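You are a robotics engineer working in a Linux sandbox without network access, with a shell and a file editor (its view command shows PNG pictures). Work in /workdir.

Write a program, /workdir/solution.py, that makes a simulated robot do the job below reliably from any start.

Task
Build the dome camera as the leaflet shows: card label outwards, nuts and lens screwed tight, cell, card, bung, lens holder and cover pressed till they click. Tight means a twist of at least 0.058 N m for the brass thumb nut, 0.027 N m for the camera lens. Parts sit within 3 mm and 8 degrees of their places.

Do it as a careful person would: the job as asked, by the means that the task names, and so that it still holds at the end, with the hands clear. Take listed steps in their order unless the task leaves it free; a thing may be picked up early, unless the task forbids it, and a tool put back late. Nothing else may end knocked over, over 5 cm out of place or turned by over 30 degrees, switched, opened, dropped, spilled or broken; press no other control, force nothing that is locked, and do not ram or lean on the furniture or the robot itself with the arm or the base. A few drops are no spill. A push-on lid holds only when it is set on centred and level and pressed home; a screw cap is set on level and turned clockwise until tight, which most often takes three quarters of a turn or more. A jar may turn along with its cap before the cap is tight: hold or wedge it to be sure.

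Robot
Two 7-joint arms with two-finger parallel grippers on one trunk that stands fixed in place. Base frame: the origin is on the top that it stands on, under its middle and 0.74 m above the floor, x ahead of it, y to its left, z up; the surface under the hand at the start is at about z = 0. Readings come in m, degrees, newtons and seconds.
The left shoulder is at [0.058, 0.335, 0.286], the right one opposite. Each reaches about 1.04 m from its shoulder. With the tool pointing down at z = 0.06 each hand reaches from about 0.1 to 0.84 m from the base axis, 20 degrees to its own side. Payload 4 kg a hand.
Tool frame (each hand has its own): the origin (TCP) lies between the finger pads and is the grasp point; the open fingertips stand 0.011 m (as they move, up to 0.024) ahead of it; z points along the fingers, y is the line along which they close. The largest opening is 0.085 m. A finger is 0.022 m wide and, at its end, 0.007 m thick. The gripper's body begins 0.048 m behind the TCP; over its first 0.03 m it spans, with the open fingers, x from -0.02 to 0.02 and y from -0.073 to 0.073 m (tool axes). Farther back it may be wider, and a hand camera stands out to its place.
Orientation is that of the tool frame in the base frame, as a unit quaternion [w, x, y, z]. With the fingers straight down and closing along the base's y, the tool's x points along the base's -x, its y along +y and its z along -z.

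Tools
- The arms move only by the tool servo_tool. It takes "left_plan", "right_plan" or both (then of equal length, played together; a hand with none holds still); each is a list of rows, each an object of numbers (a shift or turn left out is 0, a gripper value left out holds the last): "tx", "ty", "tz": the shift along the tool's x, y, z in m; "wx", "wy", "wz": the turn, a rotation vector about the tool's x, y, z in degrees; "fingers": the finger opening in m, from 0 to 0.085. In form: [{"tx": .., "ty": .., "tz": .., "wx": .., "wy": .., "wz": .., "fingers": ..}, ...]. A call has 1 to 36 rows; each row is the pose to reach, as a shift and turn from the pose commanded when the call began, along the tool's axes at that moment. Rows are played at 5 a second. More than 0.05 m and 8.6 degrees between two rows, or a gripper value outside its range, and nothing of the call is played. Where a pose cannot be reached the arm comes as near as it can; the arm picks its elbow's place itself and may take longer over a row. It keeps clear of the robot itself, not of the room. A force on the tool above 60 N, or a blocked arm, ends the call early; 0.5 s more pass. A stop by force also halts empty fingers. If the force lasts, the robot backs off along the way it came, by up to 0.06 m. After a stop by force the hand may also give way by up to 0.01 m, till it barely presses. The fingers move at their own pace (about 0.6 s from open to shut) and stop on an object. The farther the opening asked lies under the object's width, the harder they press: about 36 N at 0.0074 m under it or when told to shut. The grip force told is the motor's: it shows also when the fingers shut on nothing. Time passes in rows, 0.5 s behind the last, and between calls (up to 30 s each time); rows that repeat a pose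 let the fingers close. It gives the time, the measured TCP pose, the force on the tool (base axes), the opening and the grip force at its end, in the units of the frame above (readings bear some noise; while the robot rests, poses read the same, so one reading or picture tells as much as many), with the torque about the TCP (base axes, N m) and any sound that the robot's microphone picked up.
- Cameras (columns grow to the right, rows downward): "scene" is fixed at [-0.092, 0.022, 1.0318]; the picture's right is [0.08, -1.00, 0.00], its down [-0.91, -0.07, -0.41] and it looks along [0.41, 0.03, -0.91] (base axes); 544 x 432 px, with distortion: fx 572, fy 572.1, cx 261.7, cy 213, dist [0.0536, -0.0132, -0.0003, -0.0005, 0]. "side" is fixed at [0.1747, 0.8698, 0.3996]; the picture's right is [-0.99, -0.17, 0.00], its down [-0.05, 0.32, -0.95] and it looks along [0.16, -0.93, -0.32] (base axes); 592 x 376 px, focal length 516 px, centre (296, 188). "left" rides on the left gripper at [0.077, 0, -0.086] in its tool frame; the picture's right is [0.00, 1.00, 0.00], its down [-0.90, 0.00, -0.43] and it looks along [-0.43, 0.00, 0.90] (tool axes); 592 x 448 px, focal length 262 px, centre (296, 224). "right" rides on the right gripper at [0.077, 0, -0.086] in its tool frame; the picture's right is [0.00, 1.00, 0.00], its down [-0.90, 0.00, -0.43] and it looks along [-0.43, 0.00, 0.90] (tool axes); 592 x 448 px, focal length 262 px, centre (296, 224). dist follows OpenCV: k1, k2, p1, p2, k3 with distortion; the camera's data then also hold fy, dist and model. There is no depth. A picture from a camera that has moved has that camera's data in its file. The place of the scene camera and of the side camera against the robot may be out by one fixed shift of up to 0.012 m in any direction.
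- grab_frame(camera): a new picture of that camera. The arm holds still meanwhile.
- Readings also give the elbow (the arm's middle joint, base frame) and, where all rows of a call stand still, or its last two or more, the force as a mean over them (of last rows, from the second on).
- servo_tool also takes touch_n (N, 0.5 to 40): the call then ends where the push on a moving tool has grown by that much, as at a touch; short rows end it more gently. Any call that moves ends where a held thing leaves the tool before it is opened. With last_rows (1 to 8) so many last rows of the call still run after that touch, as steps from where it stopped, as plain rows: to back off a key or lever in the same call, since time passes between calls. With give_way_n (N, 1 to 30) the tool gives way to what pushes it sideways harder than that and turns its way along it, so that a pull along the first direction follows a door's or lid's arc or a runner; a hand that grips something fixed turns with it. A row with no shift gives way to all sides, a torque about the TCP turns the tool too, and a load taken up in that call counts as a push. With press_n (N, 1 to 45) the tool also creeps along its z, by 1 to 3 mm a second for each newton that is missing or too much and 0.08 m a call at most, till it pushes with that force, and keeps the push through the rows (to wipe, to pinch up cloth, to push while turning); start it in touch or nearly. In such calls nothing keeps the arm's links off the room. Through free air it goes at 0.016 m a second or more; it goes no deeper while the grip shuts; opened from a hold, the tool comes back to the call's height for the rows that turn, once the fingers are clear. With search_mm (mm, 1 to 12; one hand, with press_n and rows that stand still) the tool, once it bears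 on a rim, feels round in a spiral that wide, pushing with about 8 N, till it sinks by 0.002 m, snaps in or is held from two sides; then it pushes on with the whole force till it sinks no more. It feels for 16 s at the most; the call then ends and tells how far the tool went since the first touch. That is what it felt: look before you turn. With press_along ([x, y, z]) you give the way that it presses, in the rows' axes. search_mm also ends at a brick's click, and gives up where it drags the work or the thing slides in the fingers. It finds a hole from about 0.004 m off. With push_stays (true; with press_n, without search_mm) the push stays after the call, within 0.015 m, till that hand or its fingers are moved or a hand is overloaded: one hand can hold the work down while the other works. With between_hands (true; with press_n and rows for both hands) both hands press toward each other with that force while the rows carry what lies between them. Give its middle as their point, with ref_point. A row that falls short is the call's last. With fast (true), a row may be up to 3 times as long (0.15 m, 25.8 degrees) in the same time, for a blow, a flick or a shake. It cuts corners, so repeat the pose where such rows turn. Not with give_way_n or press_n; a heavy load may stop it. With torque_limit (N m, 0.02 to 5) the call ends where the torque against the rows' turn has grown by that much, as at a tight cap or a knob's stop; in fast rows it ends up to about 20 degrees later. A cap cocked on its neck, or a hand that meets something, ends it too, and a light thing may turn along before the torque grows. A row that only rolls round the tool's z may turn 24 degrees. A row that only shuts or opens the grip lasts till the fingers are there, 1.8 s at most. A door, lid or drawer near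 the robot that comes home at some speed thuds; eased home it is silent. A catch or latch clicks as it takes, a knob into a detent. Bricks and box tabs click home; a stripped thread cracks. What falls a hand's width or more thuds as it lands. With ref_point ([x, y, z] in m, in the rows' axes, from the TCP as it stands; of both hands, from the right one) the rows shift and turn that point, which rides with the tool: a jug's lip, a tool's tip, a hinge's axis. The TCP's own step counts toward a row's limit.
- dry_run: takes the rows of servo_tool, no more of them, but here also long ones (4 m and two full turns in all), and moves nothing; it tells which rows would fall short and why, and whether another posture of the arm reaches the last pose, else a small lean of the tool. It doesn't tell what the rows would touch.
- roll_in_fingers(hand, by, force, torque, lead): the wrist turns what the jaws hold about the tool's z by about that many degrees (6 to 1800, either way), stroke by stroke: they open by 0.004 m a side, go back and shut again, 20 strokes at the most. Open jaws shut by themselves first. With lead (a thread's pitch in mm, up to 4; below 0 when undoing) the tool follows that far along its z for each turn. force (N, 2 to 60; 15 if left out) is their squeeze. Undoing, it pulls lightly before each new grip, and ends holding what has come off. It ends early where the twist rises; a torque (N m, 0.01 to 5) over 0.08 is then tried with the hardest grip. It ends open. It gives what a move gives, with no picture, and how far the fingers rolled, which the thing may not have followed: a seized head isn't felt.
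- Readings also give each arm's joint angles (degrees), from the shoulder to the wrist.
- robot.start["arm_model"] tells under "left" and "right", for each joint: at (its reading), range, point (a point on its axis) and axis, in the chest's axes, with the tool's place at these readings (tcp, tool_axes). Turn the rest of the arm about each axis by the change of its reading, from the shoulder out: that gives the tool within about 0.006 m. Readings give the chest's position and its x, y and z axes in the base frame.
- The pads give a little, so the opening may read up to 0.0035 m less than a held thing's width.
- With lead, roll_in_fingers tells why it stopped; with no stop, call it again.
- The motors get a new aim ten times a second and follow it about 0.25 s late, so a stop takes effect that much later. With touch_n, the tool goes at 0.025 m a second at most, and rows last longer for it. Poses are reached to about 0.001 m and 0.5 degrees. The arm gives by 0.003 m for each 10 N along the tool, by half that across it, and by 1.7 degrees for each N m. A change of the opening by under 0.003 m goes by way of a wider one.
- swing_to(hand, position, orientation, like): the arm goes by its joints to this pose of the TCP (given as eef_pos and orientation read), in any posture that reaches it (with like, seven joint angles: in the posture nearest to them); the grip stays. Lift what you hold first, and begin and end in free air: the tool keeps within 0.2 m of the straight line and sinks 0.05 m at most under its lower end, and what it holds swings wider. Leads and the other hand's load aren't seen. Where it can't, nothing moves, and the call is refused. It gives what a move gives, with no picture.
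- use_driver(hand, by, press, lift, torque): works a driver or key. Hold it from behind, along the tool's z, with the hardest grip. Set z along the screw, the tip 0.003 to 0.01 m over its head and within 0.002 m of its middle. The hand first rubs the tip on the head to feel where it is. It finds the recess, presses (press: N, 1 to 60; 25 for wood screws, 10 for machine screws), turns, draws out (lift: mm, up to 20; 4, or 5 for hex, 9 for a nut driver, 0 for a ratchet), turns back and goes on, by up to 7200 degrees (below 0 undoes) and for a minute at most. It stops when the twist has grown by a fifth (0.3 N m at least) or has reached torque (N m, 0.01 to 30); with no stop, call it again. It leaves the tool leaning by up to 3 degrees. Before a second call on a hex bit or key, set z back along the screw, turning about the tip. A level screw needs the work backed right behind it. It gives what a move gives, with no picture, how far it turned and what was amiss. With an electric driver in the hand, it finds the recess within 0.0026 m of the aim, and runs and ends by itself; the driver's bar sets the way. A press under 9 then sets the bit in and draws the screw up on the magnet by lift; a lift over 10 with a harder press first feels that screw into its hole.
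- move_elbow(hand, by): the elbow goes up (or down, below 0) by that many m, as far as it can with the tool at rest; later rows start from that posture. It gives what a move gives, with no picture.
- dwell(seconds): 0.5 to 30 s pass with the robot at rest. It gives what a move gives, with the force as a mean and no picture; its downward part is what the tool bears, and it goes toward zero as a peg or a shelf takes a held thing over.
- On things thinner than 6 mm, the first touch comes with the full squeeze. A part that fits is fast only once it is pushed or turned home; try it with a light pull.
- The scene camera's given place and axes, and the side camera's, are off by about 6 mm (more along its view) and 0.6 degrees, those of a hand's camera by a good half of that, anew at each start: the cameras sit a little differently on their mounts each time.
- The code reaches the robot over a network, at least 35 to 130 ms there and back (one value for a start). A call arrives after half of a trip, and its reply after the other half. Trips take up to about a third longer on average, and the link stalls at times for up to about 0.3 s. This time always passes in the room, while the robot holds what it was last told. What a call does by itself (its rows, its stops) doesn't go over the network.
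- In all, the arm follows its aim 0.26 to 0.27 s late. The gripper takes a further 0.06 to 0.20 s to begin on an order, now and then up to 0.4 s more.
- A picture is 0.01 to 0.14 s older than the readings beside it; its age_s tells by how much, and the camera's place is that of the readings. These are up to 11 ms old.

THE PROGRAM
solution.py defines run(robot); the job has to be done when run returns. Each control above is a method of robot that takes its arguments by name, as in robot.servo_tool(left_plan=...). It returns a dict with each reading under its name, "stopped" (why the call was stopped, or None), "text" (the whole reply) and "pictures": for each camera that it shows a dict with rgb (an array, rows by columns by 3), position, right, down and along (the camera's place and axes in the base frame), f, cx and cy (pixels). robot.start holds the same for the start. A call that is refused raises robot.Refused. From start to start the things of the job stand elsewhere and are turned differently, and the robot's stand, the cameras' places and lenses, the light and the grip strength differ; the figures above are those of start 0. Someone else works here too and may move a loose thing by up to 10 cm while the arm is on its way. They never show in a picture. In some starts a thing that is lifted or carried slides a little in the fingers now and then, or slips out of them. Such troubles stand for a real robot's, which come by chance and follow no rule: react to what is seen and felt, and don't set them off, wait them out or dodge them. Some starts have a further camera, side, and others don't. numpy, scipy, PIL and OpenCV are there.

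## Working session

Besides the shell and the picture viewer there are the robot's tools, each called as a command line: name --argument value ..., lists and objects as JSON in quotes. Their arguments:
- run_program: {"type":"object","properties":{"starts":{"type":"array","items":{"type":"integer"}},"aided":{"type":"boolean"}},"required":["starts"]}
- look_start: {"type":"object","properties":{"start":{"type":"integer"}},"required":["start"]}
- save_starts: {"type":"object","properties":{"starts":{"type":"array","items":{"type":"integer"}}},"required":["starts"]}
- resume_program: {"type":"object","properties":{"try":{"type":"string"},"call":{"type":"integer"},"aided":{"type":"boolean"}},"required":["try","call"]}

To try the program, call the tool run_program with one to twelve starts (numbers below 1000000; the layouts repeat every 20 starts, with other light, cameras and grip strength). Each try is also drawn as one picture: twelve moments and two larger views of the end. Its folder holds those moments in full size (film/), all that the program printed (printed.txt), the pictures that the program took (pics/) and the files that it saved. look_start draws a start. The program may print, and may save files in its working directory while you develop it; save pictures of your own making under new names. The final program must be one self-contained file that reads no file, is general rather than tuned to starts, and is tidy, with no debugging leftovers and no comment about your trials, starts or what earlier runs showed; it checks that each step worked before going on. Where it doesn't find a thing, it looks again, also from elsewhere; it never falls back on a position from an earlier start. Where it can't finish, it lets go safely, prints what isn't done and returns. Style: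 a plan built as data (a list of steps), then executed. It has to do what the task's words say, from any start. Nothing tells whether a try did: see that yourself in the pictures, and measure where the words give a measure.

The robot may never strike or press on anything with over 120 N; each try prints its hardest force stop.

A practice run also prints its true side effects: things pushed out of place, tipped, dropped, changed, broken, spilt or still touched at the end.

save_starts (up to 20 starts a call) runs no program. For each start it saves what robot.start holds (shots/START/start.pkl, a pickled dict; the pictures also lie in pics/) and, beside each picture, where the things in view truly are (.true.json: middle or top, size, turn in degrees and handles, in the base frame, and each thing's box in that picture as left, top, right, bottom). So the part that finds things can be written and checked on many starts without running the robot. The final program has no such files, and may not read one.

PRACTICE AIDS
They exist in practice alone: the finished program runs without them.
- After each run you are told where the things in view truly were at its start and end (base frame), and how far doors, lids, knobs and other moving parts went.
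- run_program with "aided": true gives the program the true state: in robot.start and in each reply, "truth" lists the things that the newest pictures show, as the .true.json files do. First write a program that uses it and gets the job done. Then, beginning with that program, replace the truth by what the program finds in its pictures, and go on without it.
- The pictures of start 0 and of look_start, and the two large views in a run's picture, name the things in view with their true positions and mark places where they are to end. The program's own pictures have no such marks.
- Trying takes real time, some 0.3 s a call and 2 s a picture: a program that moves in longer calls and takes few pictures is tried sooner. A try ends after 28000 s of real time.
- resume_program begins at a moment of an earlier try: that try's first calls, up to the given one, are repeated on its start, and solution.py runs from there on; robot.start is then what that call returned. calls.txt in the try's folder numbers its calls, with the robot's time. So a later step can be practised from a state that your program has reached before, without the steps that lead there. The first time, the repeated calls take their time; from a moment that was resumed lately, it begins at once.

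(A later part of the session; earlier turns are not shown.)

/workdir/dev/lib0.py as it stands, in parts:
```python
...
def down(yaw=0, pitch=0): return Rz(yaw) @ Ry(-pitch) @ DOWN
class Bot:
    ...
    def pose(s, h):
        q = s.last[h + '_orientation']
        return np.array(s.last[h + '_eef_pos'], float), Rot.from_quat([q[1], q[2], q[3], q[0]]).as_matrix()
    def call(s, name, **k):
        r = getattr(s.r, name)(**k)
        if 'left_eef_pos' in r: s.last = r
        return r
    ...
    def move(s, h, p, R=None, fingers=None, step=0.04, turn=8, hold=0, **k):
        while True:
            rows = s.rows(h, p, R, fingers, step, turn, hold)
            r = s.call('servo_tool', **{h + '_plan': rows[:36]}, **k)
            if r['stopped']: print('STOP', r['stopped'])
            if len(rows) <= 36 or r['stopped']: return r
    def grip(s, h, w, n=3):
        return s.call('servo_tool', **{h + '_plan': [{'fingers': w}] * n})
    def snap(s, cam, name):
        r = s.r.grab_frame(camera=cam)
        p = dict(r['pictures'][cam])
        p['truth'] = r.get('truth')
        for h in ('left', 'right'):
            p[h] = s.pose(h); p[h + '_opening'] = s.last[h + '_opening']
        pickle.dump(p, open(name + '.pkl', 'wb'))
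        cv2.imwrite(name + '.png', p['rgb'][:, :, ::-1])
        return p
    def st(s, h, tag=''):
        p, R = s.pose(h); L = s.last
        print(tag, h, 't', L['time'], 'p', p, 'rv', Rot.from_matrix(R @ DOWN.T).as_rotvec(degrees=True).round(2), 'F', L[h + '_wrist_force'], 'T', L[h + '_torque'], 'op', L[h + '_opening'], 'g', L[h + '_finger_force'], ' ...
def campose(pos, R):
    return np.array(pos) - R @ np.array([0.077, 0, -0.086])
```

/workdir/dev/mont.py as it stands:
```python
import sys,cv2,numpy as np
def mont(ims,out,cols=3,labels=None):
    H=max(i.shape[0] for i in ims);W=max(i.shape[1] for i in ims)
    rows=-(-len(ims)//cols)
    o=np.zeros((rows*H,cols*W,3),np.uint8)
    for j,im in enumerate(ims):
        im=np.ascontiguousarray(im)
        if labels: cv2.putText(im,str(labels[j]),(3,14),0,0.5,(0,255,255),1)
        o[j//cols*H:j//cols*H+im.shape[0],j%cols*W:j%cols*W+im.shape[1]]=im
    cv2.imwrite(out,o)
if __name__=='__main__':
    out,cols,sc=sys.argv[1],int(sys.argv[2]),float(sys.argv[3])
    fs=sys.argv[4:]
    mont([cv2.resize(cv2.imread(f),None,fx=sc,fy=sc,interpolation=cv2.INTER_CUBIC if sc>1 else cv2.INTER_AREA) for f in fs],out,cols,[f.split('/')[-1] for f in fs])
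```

```bash
cd /workdir; cut -c1-190 runs/003_start0/printed.txt | head -60
```

```text
a right t 5.3 p [0.2988 0.0347 0.1596] rv [ 0.   -0.11  0.  ] F [-0.4, 1.2, 0.1] T [-0.01, 0.01, 0.02] op 0.0852 g 0.0 stop None 
   want [0.2995 0.035  0.1598]
b right t 6.4 p [0.2992 0.0343 0.16  ] rv [ 0.11 -0.11  0.  ] F [-0.3, -0.8, 0.0] T [-0.02, 0.0, 0.04] op 0.0852 g 0.1 stop None 
a right t 7.9 p [0.3618 0.0355 0.1092] rv [ 0.23 25.65 -0.12] F [0.5, -0.2, -0.1] T [-0.04, 0.0, -0.01] op 0.0852 g 0.1 stop None 
   want [0.3618 0.035  0.1095]
b right t 8.9 p [0.3619 0.0346 0.1099] rv [-0.23 24.6   0.  ] F [0.9, -0.2, 0.3] T [0.03, 0.01, 0.01] op 0.0852 g 0.0 stop None 
a right t 10.6 p [0.337  0.0354 0.078 ] rv [-0.11 -0.11  0.  ] F [-0.4, 0.5, -0.4] T [0.02, 0.0, 0.01] op 0.0852 g 0.0 stop None 
   want [0.3382 0.035  0.0785]
b right t 11.6 p [0.3385 0.0358 0.0793] rv [-0.11 -0.11  0.  ] F [0.8, -0.5, -0.1] T [-0.02, 0.02, 0.04] op 0.0852 g 0.1 stop None 
a right t 13.5 p [0.3368 0.0403 0.0787] rv [ 0.    0.24 45.18] F [0.8, 0.2, 0.3] T [0.0, -0.03, -0.01] op 0.0852 g 0.0 stop None 
   want [0.3358 0.0408 0.0785]
b right t 14.5 p [0.3353 0.0407 0.0783] rv [ 0.    0.35 45.03] F [0.1, 0.7, -1.0] T [0.0, -0.01, 0.01] op 0.0852 g 0.0 stop None 
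a right t 16.5 p [0.3296 0.043  0.0785] rv [-0.13 -0.25 89.84] F [0.9, 1.7, -0.6] T [-0.07, 0.01, 0.02] op 0.0852 g 0.1 stop None 
   want [0.33   0.0432 0.0785]
b right t 17.5 p [0.3299 0.043  0.0781] rv [-0.13 -0.38 89.84] F [-0.4, 0.7, 0.5] T [0.04, 0.02, 0.01] op 0.0852 g 0.0 stop None 
a right t 19.7 p [0.3274 0.0415 0.0788] rv [  0.14  -0.14 113.51] F [-0.7, -0.9, -0.1] T [-0.01, -0.03, 0.04] op 0.0852 g 0.0 stop None 
   want [0.3242 0.0408 0.0785]
b right t 20.5 p [0.3274 0.0408 0.0787] rv [  0.14  -0.27 113.51] F [0.9, -0.5, -0.1] T [0.01, -0.01, 0.0] op 0.0852 g 0.1 stop None 
a right t 21.6 p [0.3276 0.0407 0.0788] rv [  0.    -0.14 113.51] F [0.3, 0.2, 0.1] T [-0.01, -0.04, 0.0] op 0.0852 g 0.1 stop None 
   want [0.3218 0.035  0.0785]
b right t 22.4 p [0.3275 0.0407 0.0787] rv [  0.    -0.14 113.51] F [-0.2, 0.0, -0.4] T [-0.03, 0.01, -0.01] op 0.0852 g 0.0 stop None 
a right t 24.1 p [0.3305 0.0166 0.0782] rv [ 19.74 -19.61  88.43] F [-0.2, 1.1, -0.3] T [0.03, -0.01, 0.0] op 0.0852 g 0.1 stop None 
   want [0.33   0.0177 0.0765]
b right t 25.1 p [0.3294 0.0181 0.0757] rv [ 19.6  -19.47  88.53] F [-0.3, 0.3, -0.3] T [0.02, -0.03, -0.01] op 0.0852 g 0.1 stop None 
a right t 27.3 p [0.3309 0.0683 0.0705] rv [-19.87  19.87  88.56] F [0.4, 0.3, -0.6] T [0.02, -0.02, 0.02] op 0.0852 g 0.1 stop None 
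   want [0.33   0.0671 0.0695]
b right t 28.3 p [0.3295 0.067  0.0692] rv [-19.47  19.22  88.65] F [0.2, 0.0, 0.2] T [0.01, 0.02, -0.01] op 0.0852 g 0.1 stop None 
a right t 31.7 p [0.3128 0.0341 0.0753] rv [  0.12 -25.07  -0.35] F [-1.0, 0.3, 0.4] T [0.0, -0.03, 0.02] op 0.0852 g 0.0 stop None 
   want [0.3127 0.035  0.0765]
b right t 32.7 p [0.3123 0.0362 0.0771] rv [  0.   -24.96  -0.23] F [0.5, -0.5, -0.1] T [-0.02, -0.01, -0.02] op 0.0852 g 0.2 stop None 
a right t 35.2 p [0.3341 0.0279 0.0784] rv [ -0.12   0.   -60.  ] F [-1.1, -0.3, 0.4] T [-0.04, 0.04, -0.03] op 0.0852 g 0.0 stop None 
   want [0.3341 0.0279 0.0785]
b right t 36.2 p [0.3339 0.0273 0.0782] rv [  0.    -0.12 -59.84] F [-0.4, 0.2, -0.1] T [0.0, 0.02, 0.0] op 0.0852 g 0.1 stop None 
a right t 38.3 p [0.3266 0.0272 0.0785] rv [  -0.4    -0.27 -109.79] F [-0.2, 0.3, -0.3] T [0.0, -0.02, 0.0] op 0.0852 g 0.2 stop None 
   want [0.3272 0.0273 0.0785]
b right t 39.4 p [0.3276 0.0281 0.0784] rv [  -0.      0.27 -109.95] F [0.0, -0.8, -0.5] T [0.0, 0.01, 0.0] op 0.0852 g 0.1 stop None 
a right t 42.9 p [0.3621 0.034  0.0601] rv [ 0.23 25.29  0.  ] F [0.7, -0.1, -0.9] T [0.03, 0.0, -0.01] op 0.0852 g 0.1 stop None 
   want [0.3622 0.035  0.0595]
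b right t 43.9 p [0.3631 0.0352 0.0591] rv [-0.23 24.71 -0.23] F [0.5, 0.0, -0.7] T [0.01, 0.02, 0.01] op 0.0852 g 0.1 stop None 
ring right t 49.1 p [ 0.362  -0.1062  0.0562] rv [-0.12 25.18 -0.12] F [-0.2, -0.4, -0.9] T [0.01, -0.05, -0.02] op 0.0852 g 0.0 stop None 
ring right t 51.4 p [ 0.3163 -0.1041  0.072 ] rv [ -0.12 -30.27   0.12] F [-1.1, 0.5, -0.1] T [-0.07, -0.05, -0.05] op 0.0852 g 0.2 stop None 
cover right t 55.9 p [ 0.4523 -0.2645  0.1799] rv [ 0.   25.29  0.35] F [-0.4, 0.4, -1.1] T [0.0, -0.04, -0.01] op 0.0852 g 0.1 stop None 
STOP stopped in row 3 (right hand): the arm was blocked (upper arm on something outside); the commanded pose is now the measured one
cover right t 57.1 p [ 0.4278 -0.2618  0.1733] rv [-0.46 14.36  0.92] F [0.5, -0.6, -0.3] T [0.03, 0.02, 0.0] op 0.0852 g 0.0 stop stopped in row 3 (right hand): the arm was blocked (upper a
STOP stopped in row 2 (right hand): the arm was blocked (upper arm on something outside); the commanded pose is now the measured one
STOP stopped in row 2 (right hand): the arm was blocked (upper arm on something outside); the commanded pose is now the measured one
holder right t 60.0 p [ 0.3978 -0.2616  0.1695] rv [-1.61 16.34  3.34] F [-0.4, -0.4, -1.3] T [0.0, 0.03, -0.01] op 0.0852 g 0.1 stop stopped in row 2 (right hand): the arm was blocked (uppe
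STOP stopped in row 3 (right hand): the arm was blocked (upper arm on something outside); the commanded pose is now the measured one
holder right t 61.2 p [ 0.3864 -0.2635  0.1636] rv [-2.3  14.16 12.89] F [0.6, 1.6, 1.7] T [-0.08, 0.05, -0.03] op 0.0852 g 0.1 stop stopped in row 3 (right hand): the arm was blocked (upper
STOP stopped in row 2 (right hand): the arm was blocked (upper arm on something outside); the commanded pose is now the measured one
holder right t 62.3 p [ 0.3826 -0.2593  0.1629] rv [-1.84 12.78 16.24] F [0.2, 0.5, 0.3] T [-0.02, 0.02, -0.01] op 0.0852 g 0.1 stop stopped in row 2 (right hand): the arm was blocked (upper
lens right t 67.5 p [ 0.1568 -0.2831  0.1232] rv [-19.16  19.93  87.38] F [-0.9, 0.2, 0.1] T [0.03, -0.01, -0.01] op 0.0852 g 0.2 stop None {'hardest press of base, trunk or arm so far': '69
lens right t 68.5 p [ 0.1569 -0.2821  0.1223] rv [-18.78  19.55  87.53] F [0.4, -0.2, 0.3] T [-0.03, 0.02, 0.01] op 0.0852 g 0.0 stop None {'hardest press of base, trunk or arm so far': '69 
lens right t 69.4 p [ 0.1579 -0.2819  0.1223] rv [-18.79  19.56  87.44] F [0.2, 0.1, -0.7] T [0.02, 0.0, 0.02] op 0.0852 g 0.0 stop None {'hardest press of base, trunk or arm so far': '69 N'
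collar right t 74.6 p [0.1028 0.0625 0.0483] rv [-32.58   8.11 147.01] F [-0.2, 0.3, 0.3] T [0.01, -0.01, 0.0] op 0.0852 g 0.0 stop None {'hardest press of base, trunk or arm so far': '69 N'
collar right t 76.7 p [0.1218 0.0493 0.0557] rv [  6.68  -1.86 149.93] F [0.3, 0.3, 0.4] T [-0.02, -0.01, -0.02] op 0.0852 g 0.0 stop None {'hardest press of base, trunk or arm so far': '69 
capsule right t 80.2 p [ 0.1486 -0.0078  0.1713] rv [ 29.02  -8.38 146.79] F [0.4, 0.4, -0.8] T [-0.01, -0.01, -0.01] op 0.0852 g 0.0 stop None {'hardest press of base, trunk or arm so far':
nut right t 87.3 p [ 0.4778 -0.0179  0.0426] rv [ 0.12 25.18  0.  ] F [0.1, -0.6, 0.4] T [0.0, 0.0, 0.03] op 0.0852 g 0.1 stop None {'hardest press of base, trunk or arm so far': '69 N', 'st
nut right t 89.5 p [ 0.4449 -0.0203  0.0581] rv [  0.12 -24.96  -0.23] F [-0.2, 0.4, 0.7] T [0.01, 0.04, 0.02] op 0.0852 g 0.1 stop None {'hardest press of base, trunk or arm so far': '69 N'
blue left t 96.2 p [0.3673 0.1951 0.049 ] rv [ 0.   25.07  0.  ] F [0.0, 0.2, -0.9] T [-0.01, -0.01, 0.03] op 0.0852 g 0.0 stop None {'hardest press of base, trunk or arm so far': '69 N', 's
```

View /workdir/runs/003_start0/film.png

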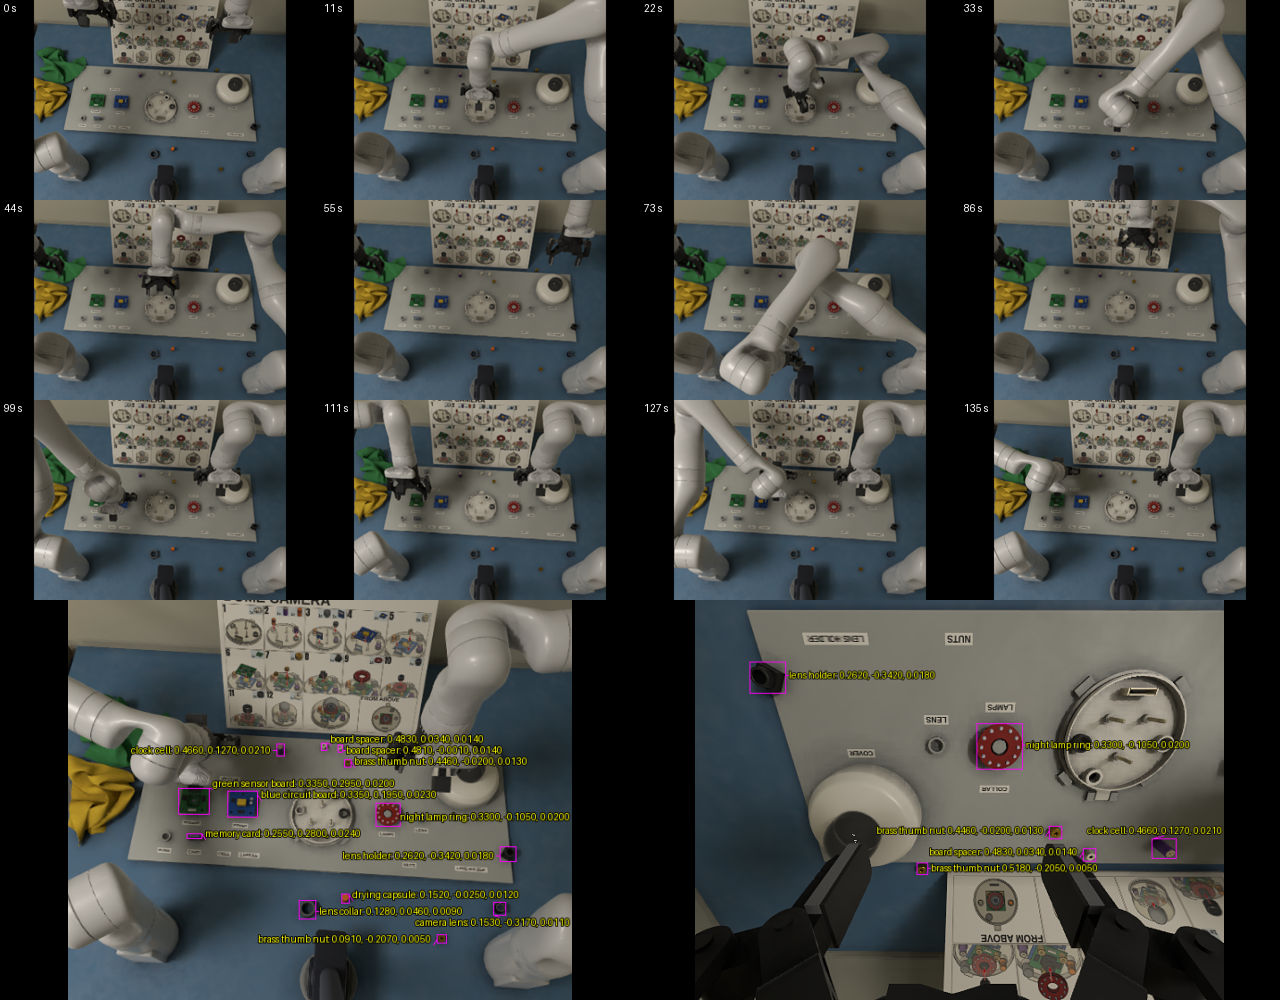

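```bash
cd /workdir; R=runs/003_start0; ls $R/film; python3 dev/mont.py v/a.png 3 1 $R/b{0,1,2,3,4,7,8,9,12}.png
```

```text
00_0s.png
01_11s.png
02_22s.png
03_33s.png
04_44s.png
05_55s.png
06_73s.png
07_86s.png
08_99s.png
09_111s.png
10_127s.png
11_135s.png
```

View /workdir/v/a.png

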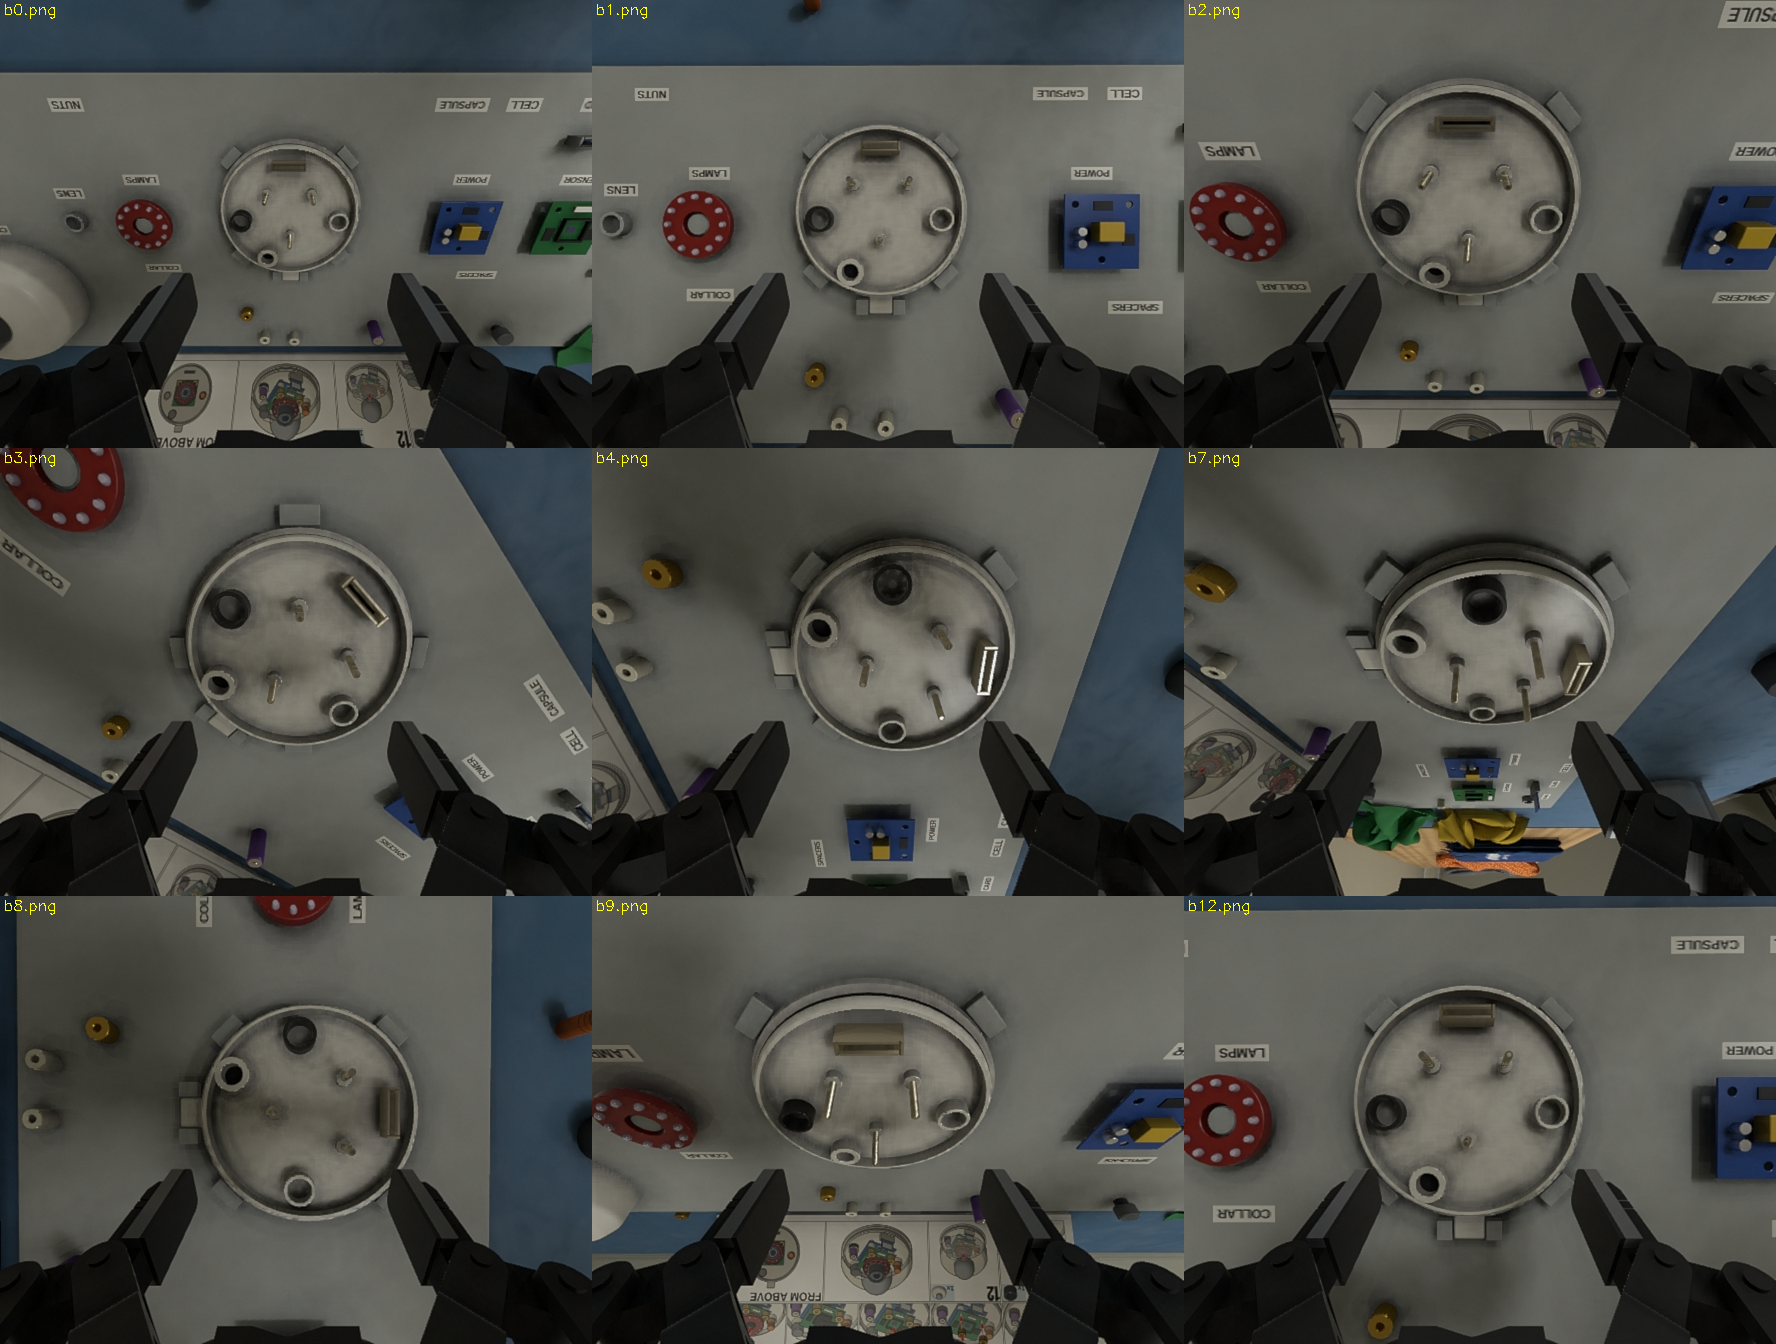

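```bash
cd /workdir; cat > dev/cv0.py <<'E'
import pickle,numpy as np,cv2,sys
sys.path.insert(0,'/workdir/dev')
from mont import mont
from scipy.spatial.transform import Rotation as Rot
np.set_printoptions(precision=4, suppress=True, linewidth=160)
def load(f): return pickle.load(open(f if f.endswith('.pkl') else f+'.pkl','rb'))
def camR(p):
    M=np.array([p['right'],p['down'],p['along']],float); u,_,v=np.linalg.svd(M); return u@v
def proj(p,X):
    q=(np.asarray(X,float)-p['position'])@camR(p).T
    return q[...,:2]/q[...,2:]*p['f']+[p['cx'],p['cy']]
def crop(p,X,half,sc,gain=1.0,gamma=1.0):
    u=proj(p,X); im=p['rgb'][:,:,::-1]
    M=np.array([[sc,0,-(round(u[0])-half)*sc],[0,sc,-(round(u[1])-half)*sc]],float)
    o=cv2.warpAffine(im,M,(int(2*half*sc),int(2*half*sc)),flags=cv2.INTER_CUBIC)
    return (np.clip((o/255.*gain),0,1)**gamma*255).astype(np.uint8)
E
python3 - <<'E'
import sys; sys.path.insert(0,'dev')
from cv0 import *
R='runs/003_start0/'
L=[('ring0',(0.33,-0.105,0.02),70),('ring1',(0.33,-0.105,0.02),70),('blue0',(0.335,0.195,0.02),70),('blue1',(0.335,0.195,0.02),70),('green0',(0.335,0.295,0.02),70),('green1',(0.335,0.295,0.02),70),
('card0',(0.255,0.28,0.024),45),('card1',(0.255,0.28,0.024),45),('card3',(0.255,0.28,0.024),45),('cell1',(0.466,0.127,0.021),35),('bung0',(0.472,0.275,0.018),35),('bung1',(0.472,0.275,0.018),35),
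('nut0',(0.446,-0.02,0.013),25),('nut1',(0.446,-0.02,0.013),25),('nut1',(0.481,-0.001,0.014),25),('collar1',(0.128,0.046,0.009),45),('collar1',(0.152,-0.025,0.012),35),('lens0',(0.153,-0.317,0.011),25),('holder1',(0.262,-0.342,0.018),25),('cover0',(0.42,-0.265,0.05),110)]
mont([crop(load(R+n),X,h,175/h,1.3,0.7) for n,X,h in L],'v/a.png',5,[l[0] for l in L])
E
```

```text
Traceback (most recent call last):
  File "<stdin>", line 7, in <module>
  File "/workdir/dev/cv0.py", line 13, in crop
    u=proj(p,X); im=p['rgb'][:,:,::-1]
  File "/workdir/dev/cv0.py", line 10, in proj
    q=(np.asarray(X,float)-p['position'])@camR(p).T
                                          ~~~~^^^
  File "/workdir/dev/cv0.py", line 8, in camR
    M=np.array([p['right'],p['down'],p['along']],float); u,_,v=np.linalg.svd(M); return u@v
ValueError: setting an array element with a sequence. The requested array has an inhomogeneous shape after 1 dimensions. The detected shape was (3,) + inhomogeneous part.
```

View /workdir/v/a.png

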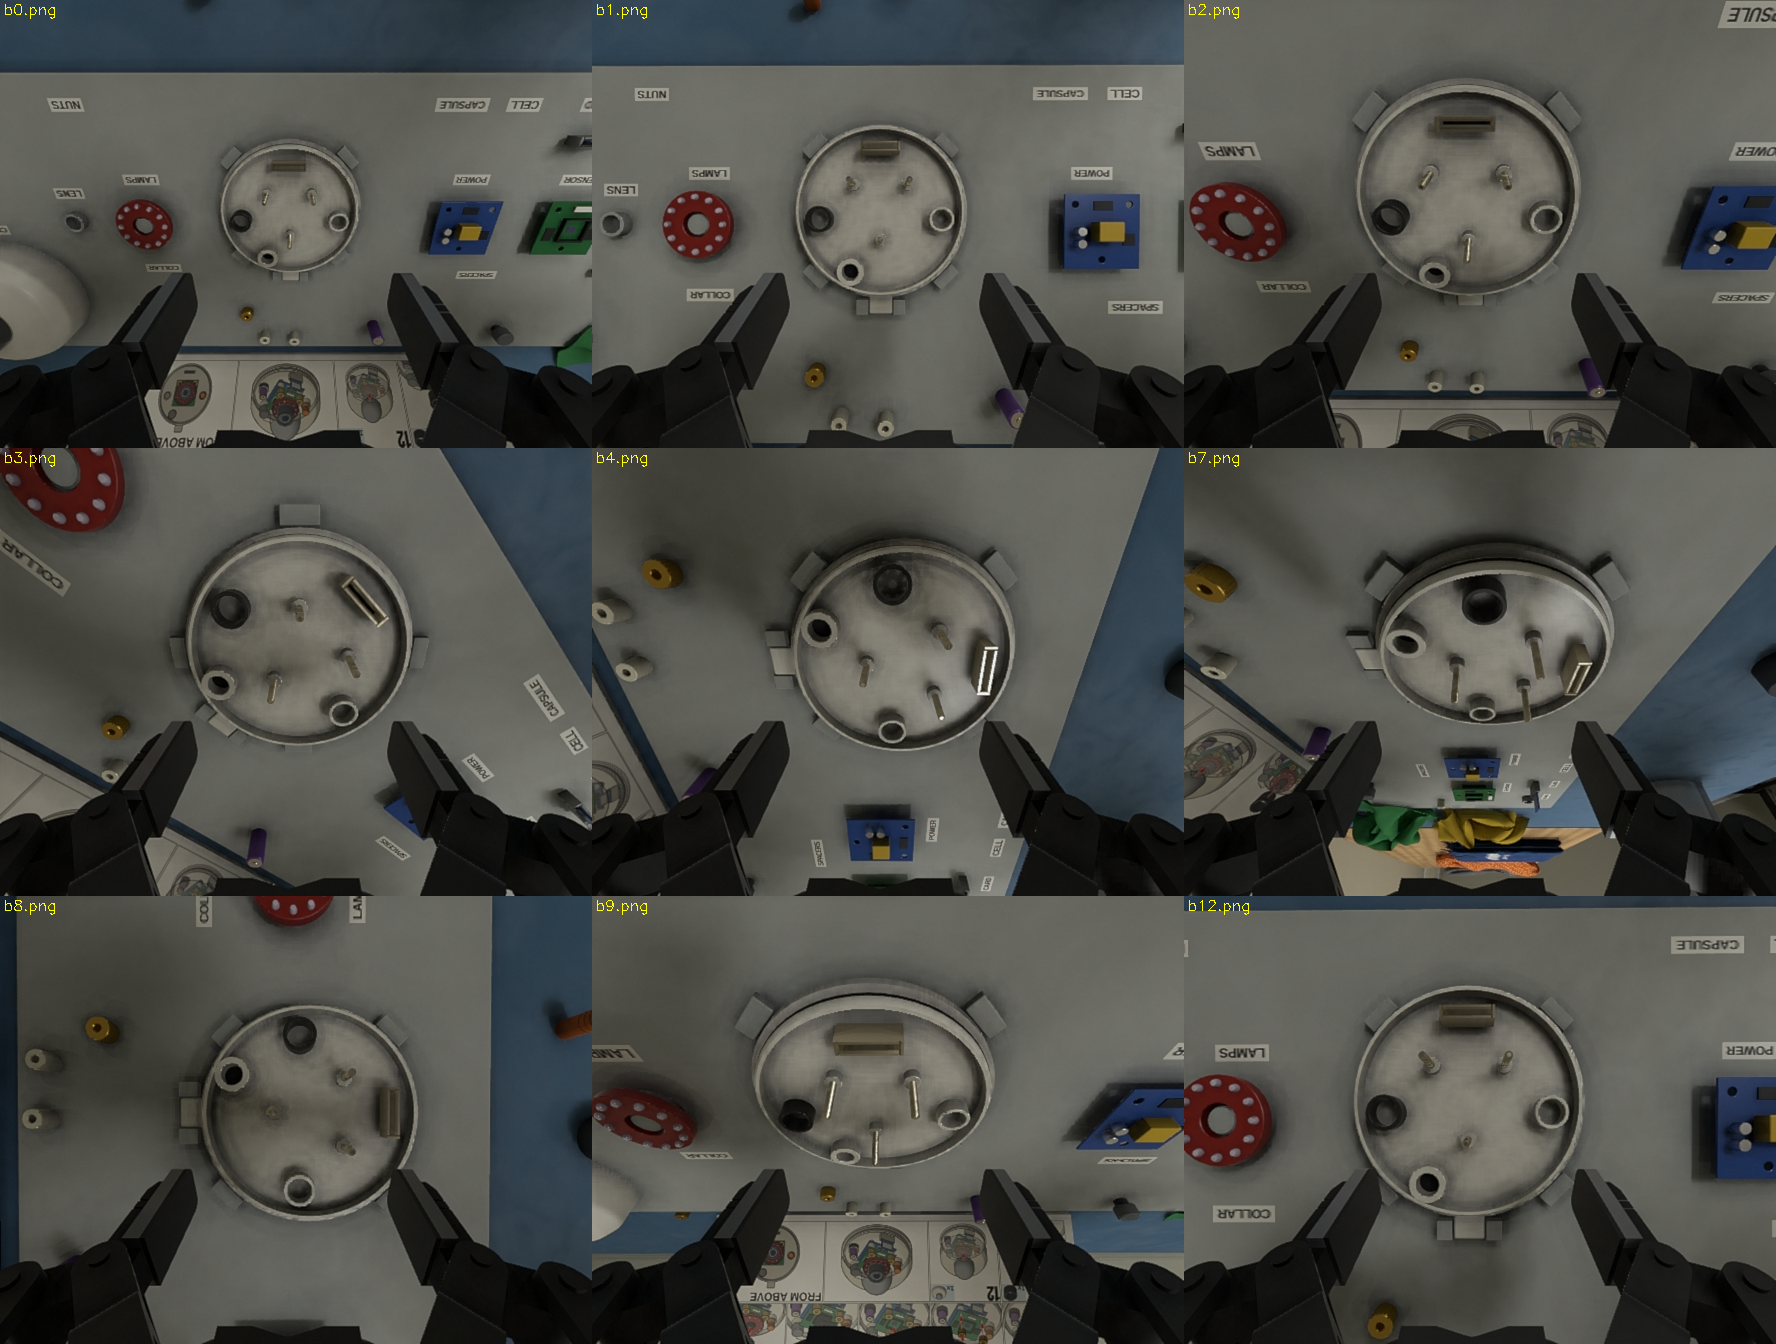

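```bash
cd /workdir; sed -i "s/p\[h\] = s.pose(h)/p[h + '_pose'] = s.pose(h)/" dev/lib0.py
python3 - <<'E'
import glob,pickle,numpy as np
for f in glob.glob('runs/00[23]_start0/*.pkl'):
    p=pickle.load(open(f,'rb'))
    if 'right_pose' in p: continue
    p['right_pose']=p['right'];p['left_pose']=p.pop('left');p['right']=np.cross(p['down'],p['along'])
    pickle.dump(p,open(f,'wb'))
E
python3 - <<'E'
import sys; sys.path.insert(0,'dev')
from cv0 import *
R='runs/003_start0/'
L=[('ring0',(0.33,-0.105,0.02),70),('ring1',(0.33,-0.105,0.02),70),('blue0',(0.335,0.195,0.02),70),('blue1',(0.335,0.195,0.02),70),('green0',(0.335,0.295,0.02),70),('green1',(0.335,0.295,0.02),70),
('card0',(0.255,0.28,0.024),45),('card1',(0.255,0.28,0.024),45),('card3',(0.255,0.28,0.024),45),('cell1',(0.466,0.127,0.021),35),('bung0',(0.472,0.275,0.018),35),('bung1',(0.472,0.275,0.018),35),
('nut0',(0.446,-0.02,0.013),25),('nut1',(0.446,-0.02,0.013),25),('nut1',(0.481,-0.001,0.014),25),('collar1',(0.128,0.046,0.009),45),('collar1',(0.152,-0.025,0.012),35),('lens0',(0.153,-0.317,0.011),25),('holder1',(0.262,-0.342,0.018),25),('cover0',(0.42,-0.265,0.05),110)]
mont([crop(load(R+n),X,h,175/h,1.3,0.7) for n,X,h in L],'v/a.png',5,[l[0] for l in L])
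E
```

```text
(no output)
```

View /workdir/v/a.png

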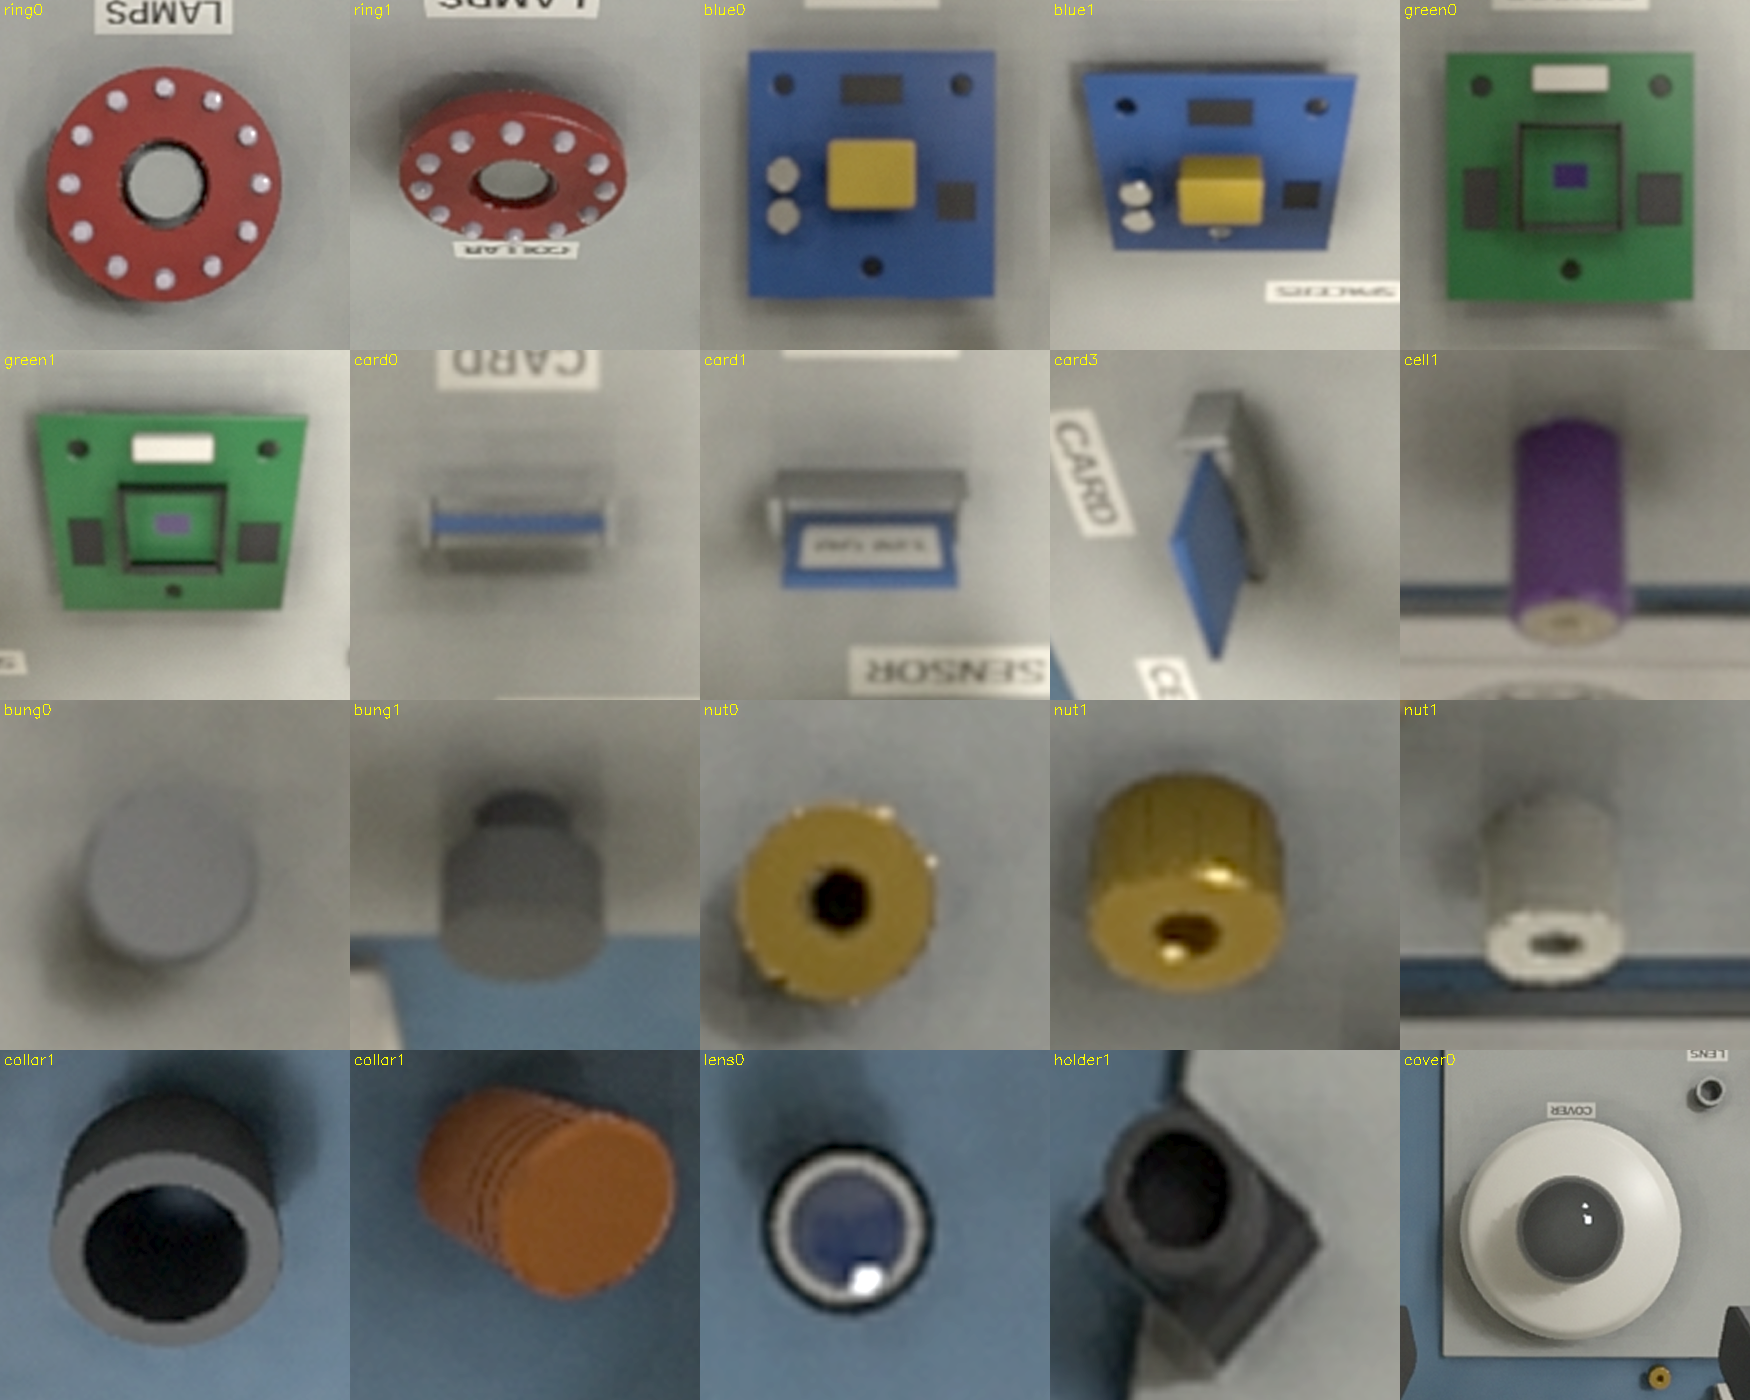

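```bash
cd /workdir; python3 - <<'E'
import sys; sys.path.insert(0,'dev')
from cv0 import *
for i in (0,5,16):
  s=pickle.load(open(f'shots/{i}/start.pkl','rb'))
  for h in ('left','right'):
    m=s['arm_model'][h]
    P=np.array(m['point']);A=np.array(m['axis']);tcp=np.array(m['tcp']);T=np.array(m['tool_axes']).T
    for j in range(7):
        R=Rot.from_rotvec(A[j]/np.linalg.norm(A[j])*-m['at'][j],degrees=True).as_matrix()
        P[j+1:]=(P[j+1:]-P[j])@R.T+P[j];A[j+1:]=A[j+1:]@R.T;tcp=R@(tcp-P[j])+P[j];T=R@T
    print(i,h);print(np.c_[P,A]);print(tcp,T.round(3).tolist(), np.array(m['tcp'])+s['chest position']-s[h+'_eef_pos'])
    if i: break
# wall
p=load('runs/002_start0/a0'); cv2.imwrite('v/a0.png',p['rgb'][:,:,::-1])
s=pickle.load(open('shots/0/start.pkl','rb'))
def ground(p,u,z=0):
    d=np.array([(u[0]-p['cx'])/p['f'],(u[1]-p['cy'])/p['f'],1])@camR(p); return p['position']+d*(z-p['position'][2])/d[2]
p=s['pictures']['right']
for u in ((48,302),(0,240),(300,302),(310,180),(157,162)): print(u,ground(p,u))
p=s['pictures']['left']
for u in ((293,177),(495,280),(403,172)): print(u,ground(p,u))
p=s['pictures']['scene']
for u in ((268,357),(301,357),(251,412),(312,412)): print(u,ground(p,u,0.0),ground(p,u,0.1))
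E
```

```text
0 left
[[ 0.06    0.33   -0.1283  0.      0.     -1.    ]
 [ 0.06    0.3354  0.      0.0001  1.      0.    ]
 [ 0.06    0.3417  0.2104  0.      0.0001  1.    ]
 [ 0.06    0.3354  0.4208  0.      1.     -0.0001]
 [ 0.06    0.329   0.6293  0.0001  0.0001  1.    ]
 [ 0.06    0.3288  0.7352 -0.0001  1.     -0.0001]
 [ 0.06    0.3287  0.9027 -0.0001  0.0001  1.    ]]
[0.06   0.3286 1.0447] [[-1.0, 0.0, -0.0], [-0.0, -1.0, 0.0], [-0.0, 0.0, 1.0]] [-0.0001  0.      0.0002]
0 right
[[ 0.06   -0.33   -0.1283  0.      0.      1.    ]
 [ 0.06   -0.3354  0.     -0.      1.      0.    ]
 [ 0.0599 -0.3418  0.2104  0.     -0.     -1.    ]
 [ 0.06   -0.3354  0.4208 -0.0001  1.     -0.    ]
 [ 0.06   -0.3291  0.6292  0.0001 -0.     -1.    ]
 [ 0.06   -0.3289  0.7351 -0.0002  1.      0.    ]
 [ 0.06   -0.3287  0.9026 -0.      0.     -1.    ]]
[ 0.06   -0.3287  1.0446] [[-1.0, 0.0, 0.0], [-0.0, -1.0, -0.0], [0.0, -0.0, 1.0]] [-0.0004 -0.0003  0.0001]
5 left
[[ 0.06    0.33   -0.1283  0.      0.     -1.    ]
 [ 0.06    0.3354  0.      0.0001  1.      0.    ]
 [ 0.06    0.3418  0.2103  0.0001  0.      1.    ]
 [ 0.0601  0.3354  0.4208  0.0002  1.      0.    ]
 [ 0.0601  0.329   0.6292  0.      0.      1.    ]
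 [ 0.0601  0.3288  0.7352  0.0001  1.     -0.    ]
 [ 0.0601  0.3287  0.9027  0.0001  0.      1.    ]]
[0.0601 0.3286 1.0447] [[-1.0, -0.0, 0.0], [0.0, -1.0, 0.0], [0.0, 0.0, 1.0]] [ 0.0001 -0.0001  0.    ]
16 left
[[ 0.06    0.33   -0.1283  0.      0.     -1.    ]
 [ 0.06    0.3354  0.      0.      1.      0.    ]
 [ 0.06    0.3417  0.2104 -0.      0.      1.    ]
 [ 0.0599  0.3353  0.4208 -0.0001  1.      0.    ]
 [ 0.0599  0.329   0.6292  0.      0.0001  1.    ]
 [ 0.06    0.3288  0.7352 -0.0001  1.      0.    ]
 [ 0.06    0.3286  0.9026 -0.0001 -0.      1.    ]]
[0.0599 0.3286 1.0447] [[-1.0, 0.0, -0.0], [-0.0, -1.0, -0.0], [-0.0, -0.0, 1.0]] [0.0002 0.0001 0.0002]
(48, 302) [ 0.733  -0.5869  0.    ]
(0, 240) [ 0.6184 -0.609   0.    ]
(300, 302) [ 0.7331 -0.1789  0.    ]
(310, 180) [ 0.5301 -0.1675  0.    ]
(157, 162) [ 0.5071 -0.3593  0.    ]
(293, 177) [0.5163 0.2518 0.    ]
(495, 280) [0.7217 0.6461 0.    ]
(403, 172) [0.508  0.4283 0.    ]
(268, 357) [0.0891 0.0247 0.    ] [0.0715 0.0245 0.1   ]
(301, 357) [ 0.0936 -0.0337  0.    ] [ 0.0756 -0.0283  0.1   ]
(251, 412) [-0.0055  0.047   0.    ] [-0.0139  0.0446  0.1   ]
(312, 412) [ 0.0025 -0.057   0.    ] [-0.0067 -0.0493  0.1   ]
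```

```bash
cd /workdir; cat >> dev/lib0.py <<'E'
class Kin:
    def __init__(s, start, h):
        m = start['arm_model'][h]
        s.P = np.array(m['point']) + start['chest position']; s.A = np.array(m['axis']); s.A /= np.linalg.norm(s.A, axis=1)[:, None]
        s.at = np.array(m['at']); s.tcp = np.array(m['tcp']) + start['chest position']; s.T = np.array(m['tool_axes']).T
        s.lim = np.array(m['range']); s.h = h
    def fk(s, q):
        R = np.eye(3); t = np.zeros(3); P = []; A = []
        Rs = Rot.from_rotvec(s.A * (np.array(q) - s.at)[:, None], degrees=True).as_matrix()
        for j in range(7):
            P.append(R @ s.P[j] + t); A.append(R @ s.A[j])
            t = t + R @ (s.P[j] - Rs[j] @ s.P[j]); R = R @ Rs[j]
        return R @ s.tcp + t, R @ s.T, np.array(P), np.array(A)
    def ik(s, p, R, q0, lock=None, it=60):
        q = np.array(q0, float)
        for _ in range(it):
            t, T, P, A = s.fk(q)
            e = np.r_[p - t, Rot.from_matrix(R @ T.T).as_rotvec()]
            if np.abs(e).max() < 1e-5: break
            J = np.vstack([np.cross(A, t - P).T, A.T])
            if lock is not None: J[:, lock] = 0
            d = J.T @ np.linalg.solve(J @ J.T + 1e-5 * np.eye(6), e)
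            q += np.degrees(d * min(1, 0.3 / np.abs(d).max()))
        return q
    def planar(s, p, R):
        az = np.degrees(np.arctan2(p[1] - s.P[0][1], p[0] - s.P[0][0])) * s.A[0][2]
        q = s.ik(np.array(p), R, [az, 20, 0, 90, 0, 70, 0], 2)
        return (q + 180) % 360 - 180
def quat(R):
    q = Rot.from_matrix(R).as_quat(); return [float(q[3]), float(q[0]), float(q[1]), float(q[2])]
E
cat > dev/e3.py <<'E'
def run(robot):
    b = Bot(robot); K = {h: Kin(robot.start, h) for h in ('left', 'right')}
    J = lambda h: np.array(b.last[h + '_joint angles'])
    def sw(h, p, R, q=None):
        q = K[h].planar(p, R) if q is None else q
        try:
            r = b.call('swing_to', hand=h, position=list(map(float, p)), orientation=quat(R), like=list(map(float, q)))
            print('swing', h, p, 'want', q.round(1), 'got', J(h), 't', r['time'], b.pose(h)[0], r['stopped'], 'fk', K[h].fk(J(h))[0] - b.pose(h)[0])
        except robot.Refused as e: print('refused', h, p, q, e)
    def mv(h, p, R, **k):
        q = J(h); p0, R0 = b.pose(h)
        for a in np.linspace(0, 1, 11)[1:]:
            q = K[h].ik(p0 + a * (np.array(p) - p0), R0 @ Rot.from_rotvec(a * Rot.from_matrix(R0.T @ R).as_rotvec()).as_matrix(), q)
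        r = b.move(h, p, R, **k)
        print('move', h, p, 'minnorm', q.round(1), 'got', J(h), 't', r['time'], 'err', (b.pose(h)[0] - p) * 1000, 'fk', (K[h].fk(J(h))[0] - b.pose(h)[0]) * 1000)
    sw('left', [0.33, 0.3, 0.2], down(0)); sw('right', [0.33, -0.2, 0.2], down(0))
    sw('right', [0.33, 0.03, 0.2], down(90))
    for p, R in (([0.33, 0.03, 0.1], down(90)), ([0.33, 0.03, 0.1], down(0)), ([0.33, 0.03, 0.1], down(90)), ([0.33, 0.03, 0.1], down(180)), ([0.33, 0.03, 0.1], down(90)), ([0.45, -0.1, 0.15], down(90)), ([0.15, -0.05, 0.15], down(90)), ([0.33, 0.03, 0.1], down(90)), ([0.33, 0.03, 0.1], down(90, 30)), ([0.33, 0.03, 0.1], down(90))):
        mv('right', p, R)
    print('small')
    p0 = b.pose('right')[0]
    for d in [0, 0, 0, 0.0002, 0.0002, 0.0002, 0.0002, -0.0002, -0.0002, -0.0002, -0.0002, 0.001, -0.001, 0.001, -0.001, 0.005, -0.005, 0.005, -0.005, 0.02, -0.02, 0.02, -0.02]:
        r = b.call('servo_tool', right_plan=[{'tx': d}, {'tx': d}])
        p, R = b.pose('right'); print(d * 1000, ((p - p0) * 1000).round(1), Rot.from_matrix(R @ down(90).T).as_rotvec(degrees=True).round(2), r['time'])
    for i in range(2):
        r = b.call('dwell', seconds=1); p, R = b.pose('right'); print('dwell', ((p - p0) * 1000).round(1), r['right_wrist_force'])
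    print(robot.dry_run(right_plan=[{'ty': -0.3}])['text'])
    mv('right', [0.33, 0.0, 0.15], down(90))
    Rl = down(-90, 64.5)
    sw('left', campose([0.33, 0.22, 0.18], Rl), Rl)
    k = 0
    for yaw in (90, 0):
        mv('right', [0.33, 0.0, 0.15], down(yaw))
        for w in (0.085, 0.056, 0.03, 0.014, 0.0):
            b.grip('right', w, 5); b.st('right'); b.snap('left', 'g%d' % k); b.snap('right', 'h%d' % k); k += 1
E
cat dev/lib0.py dev/e3.py > solution.py
```

```text
(no output)
```

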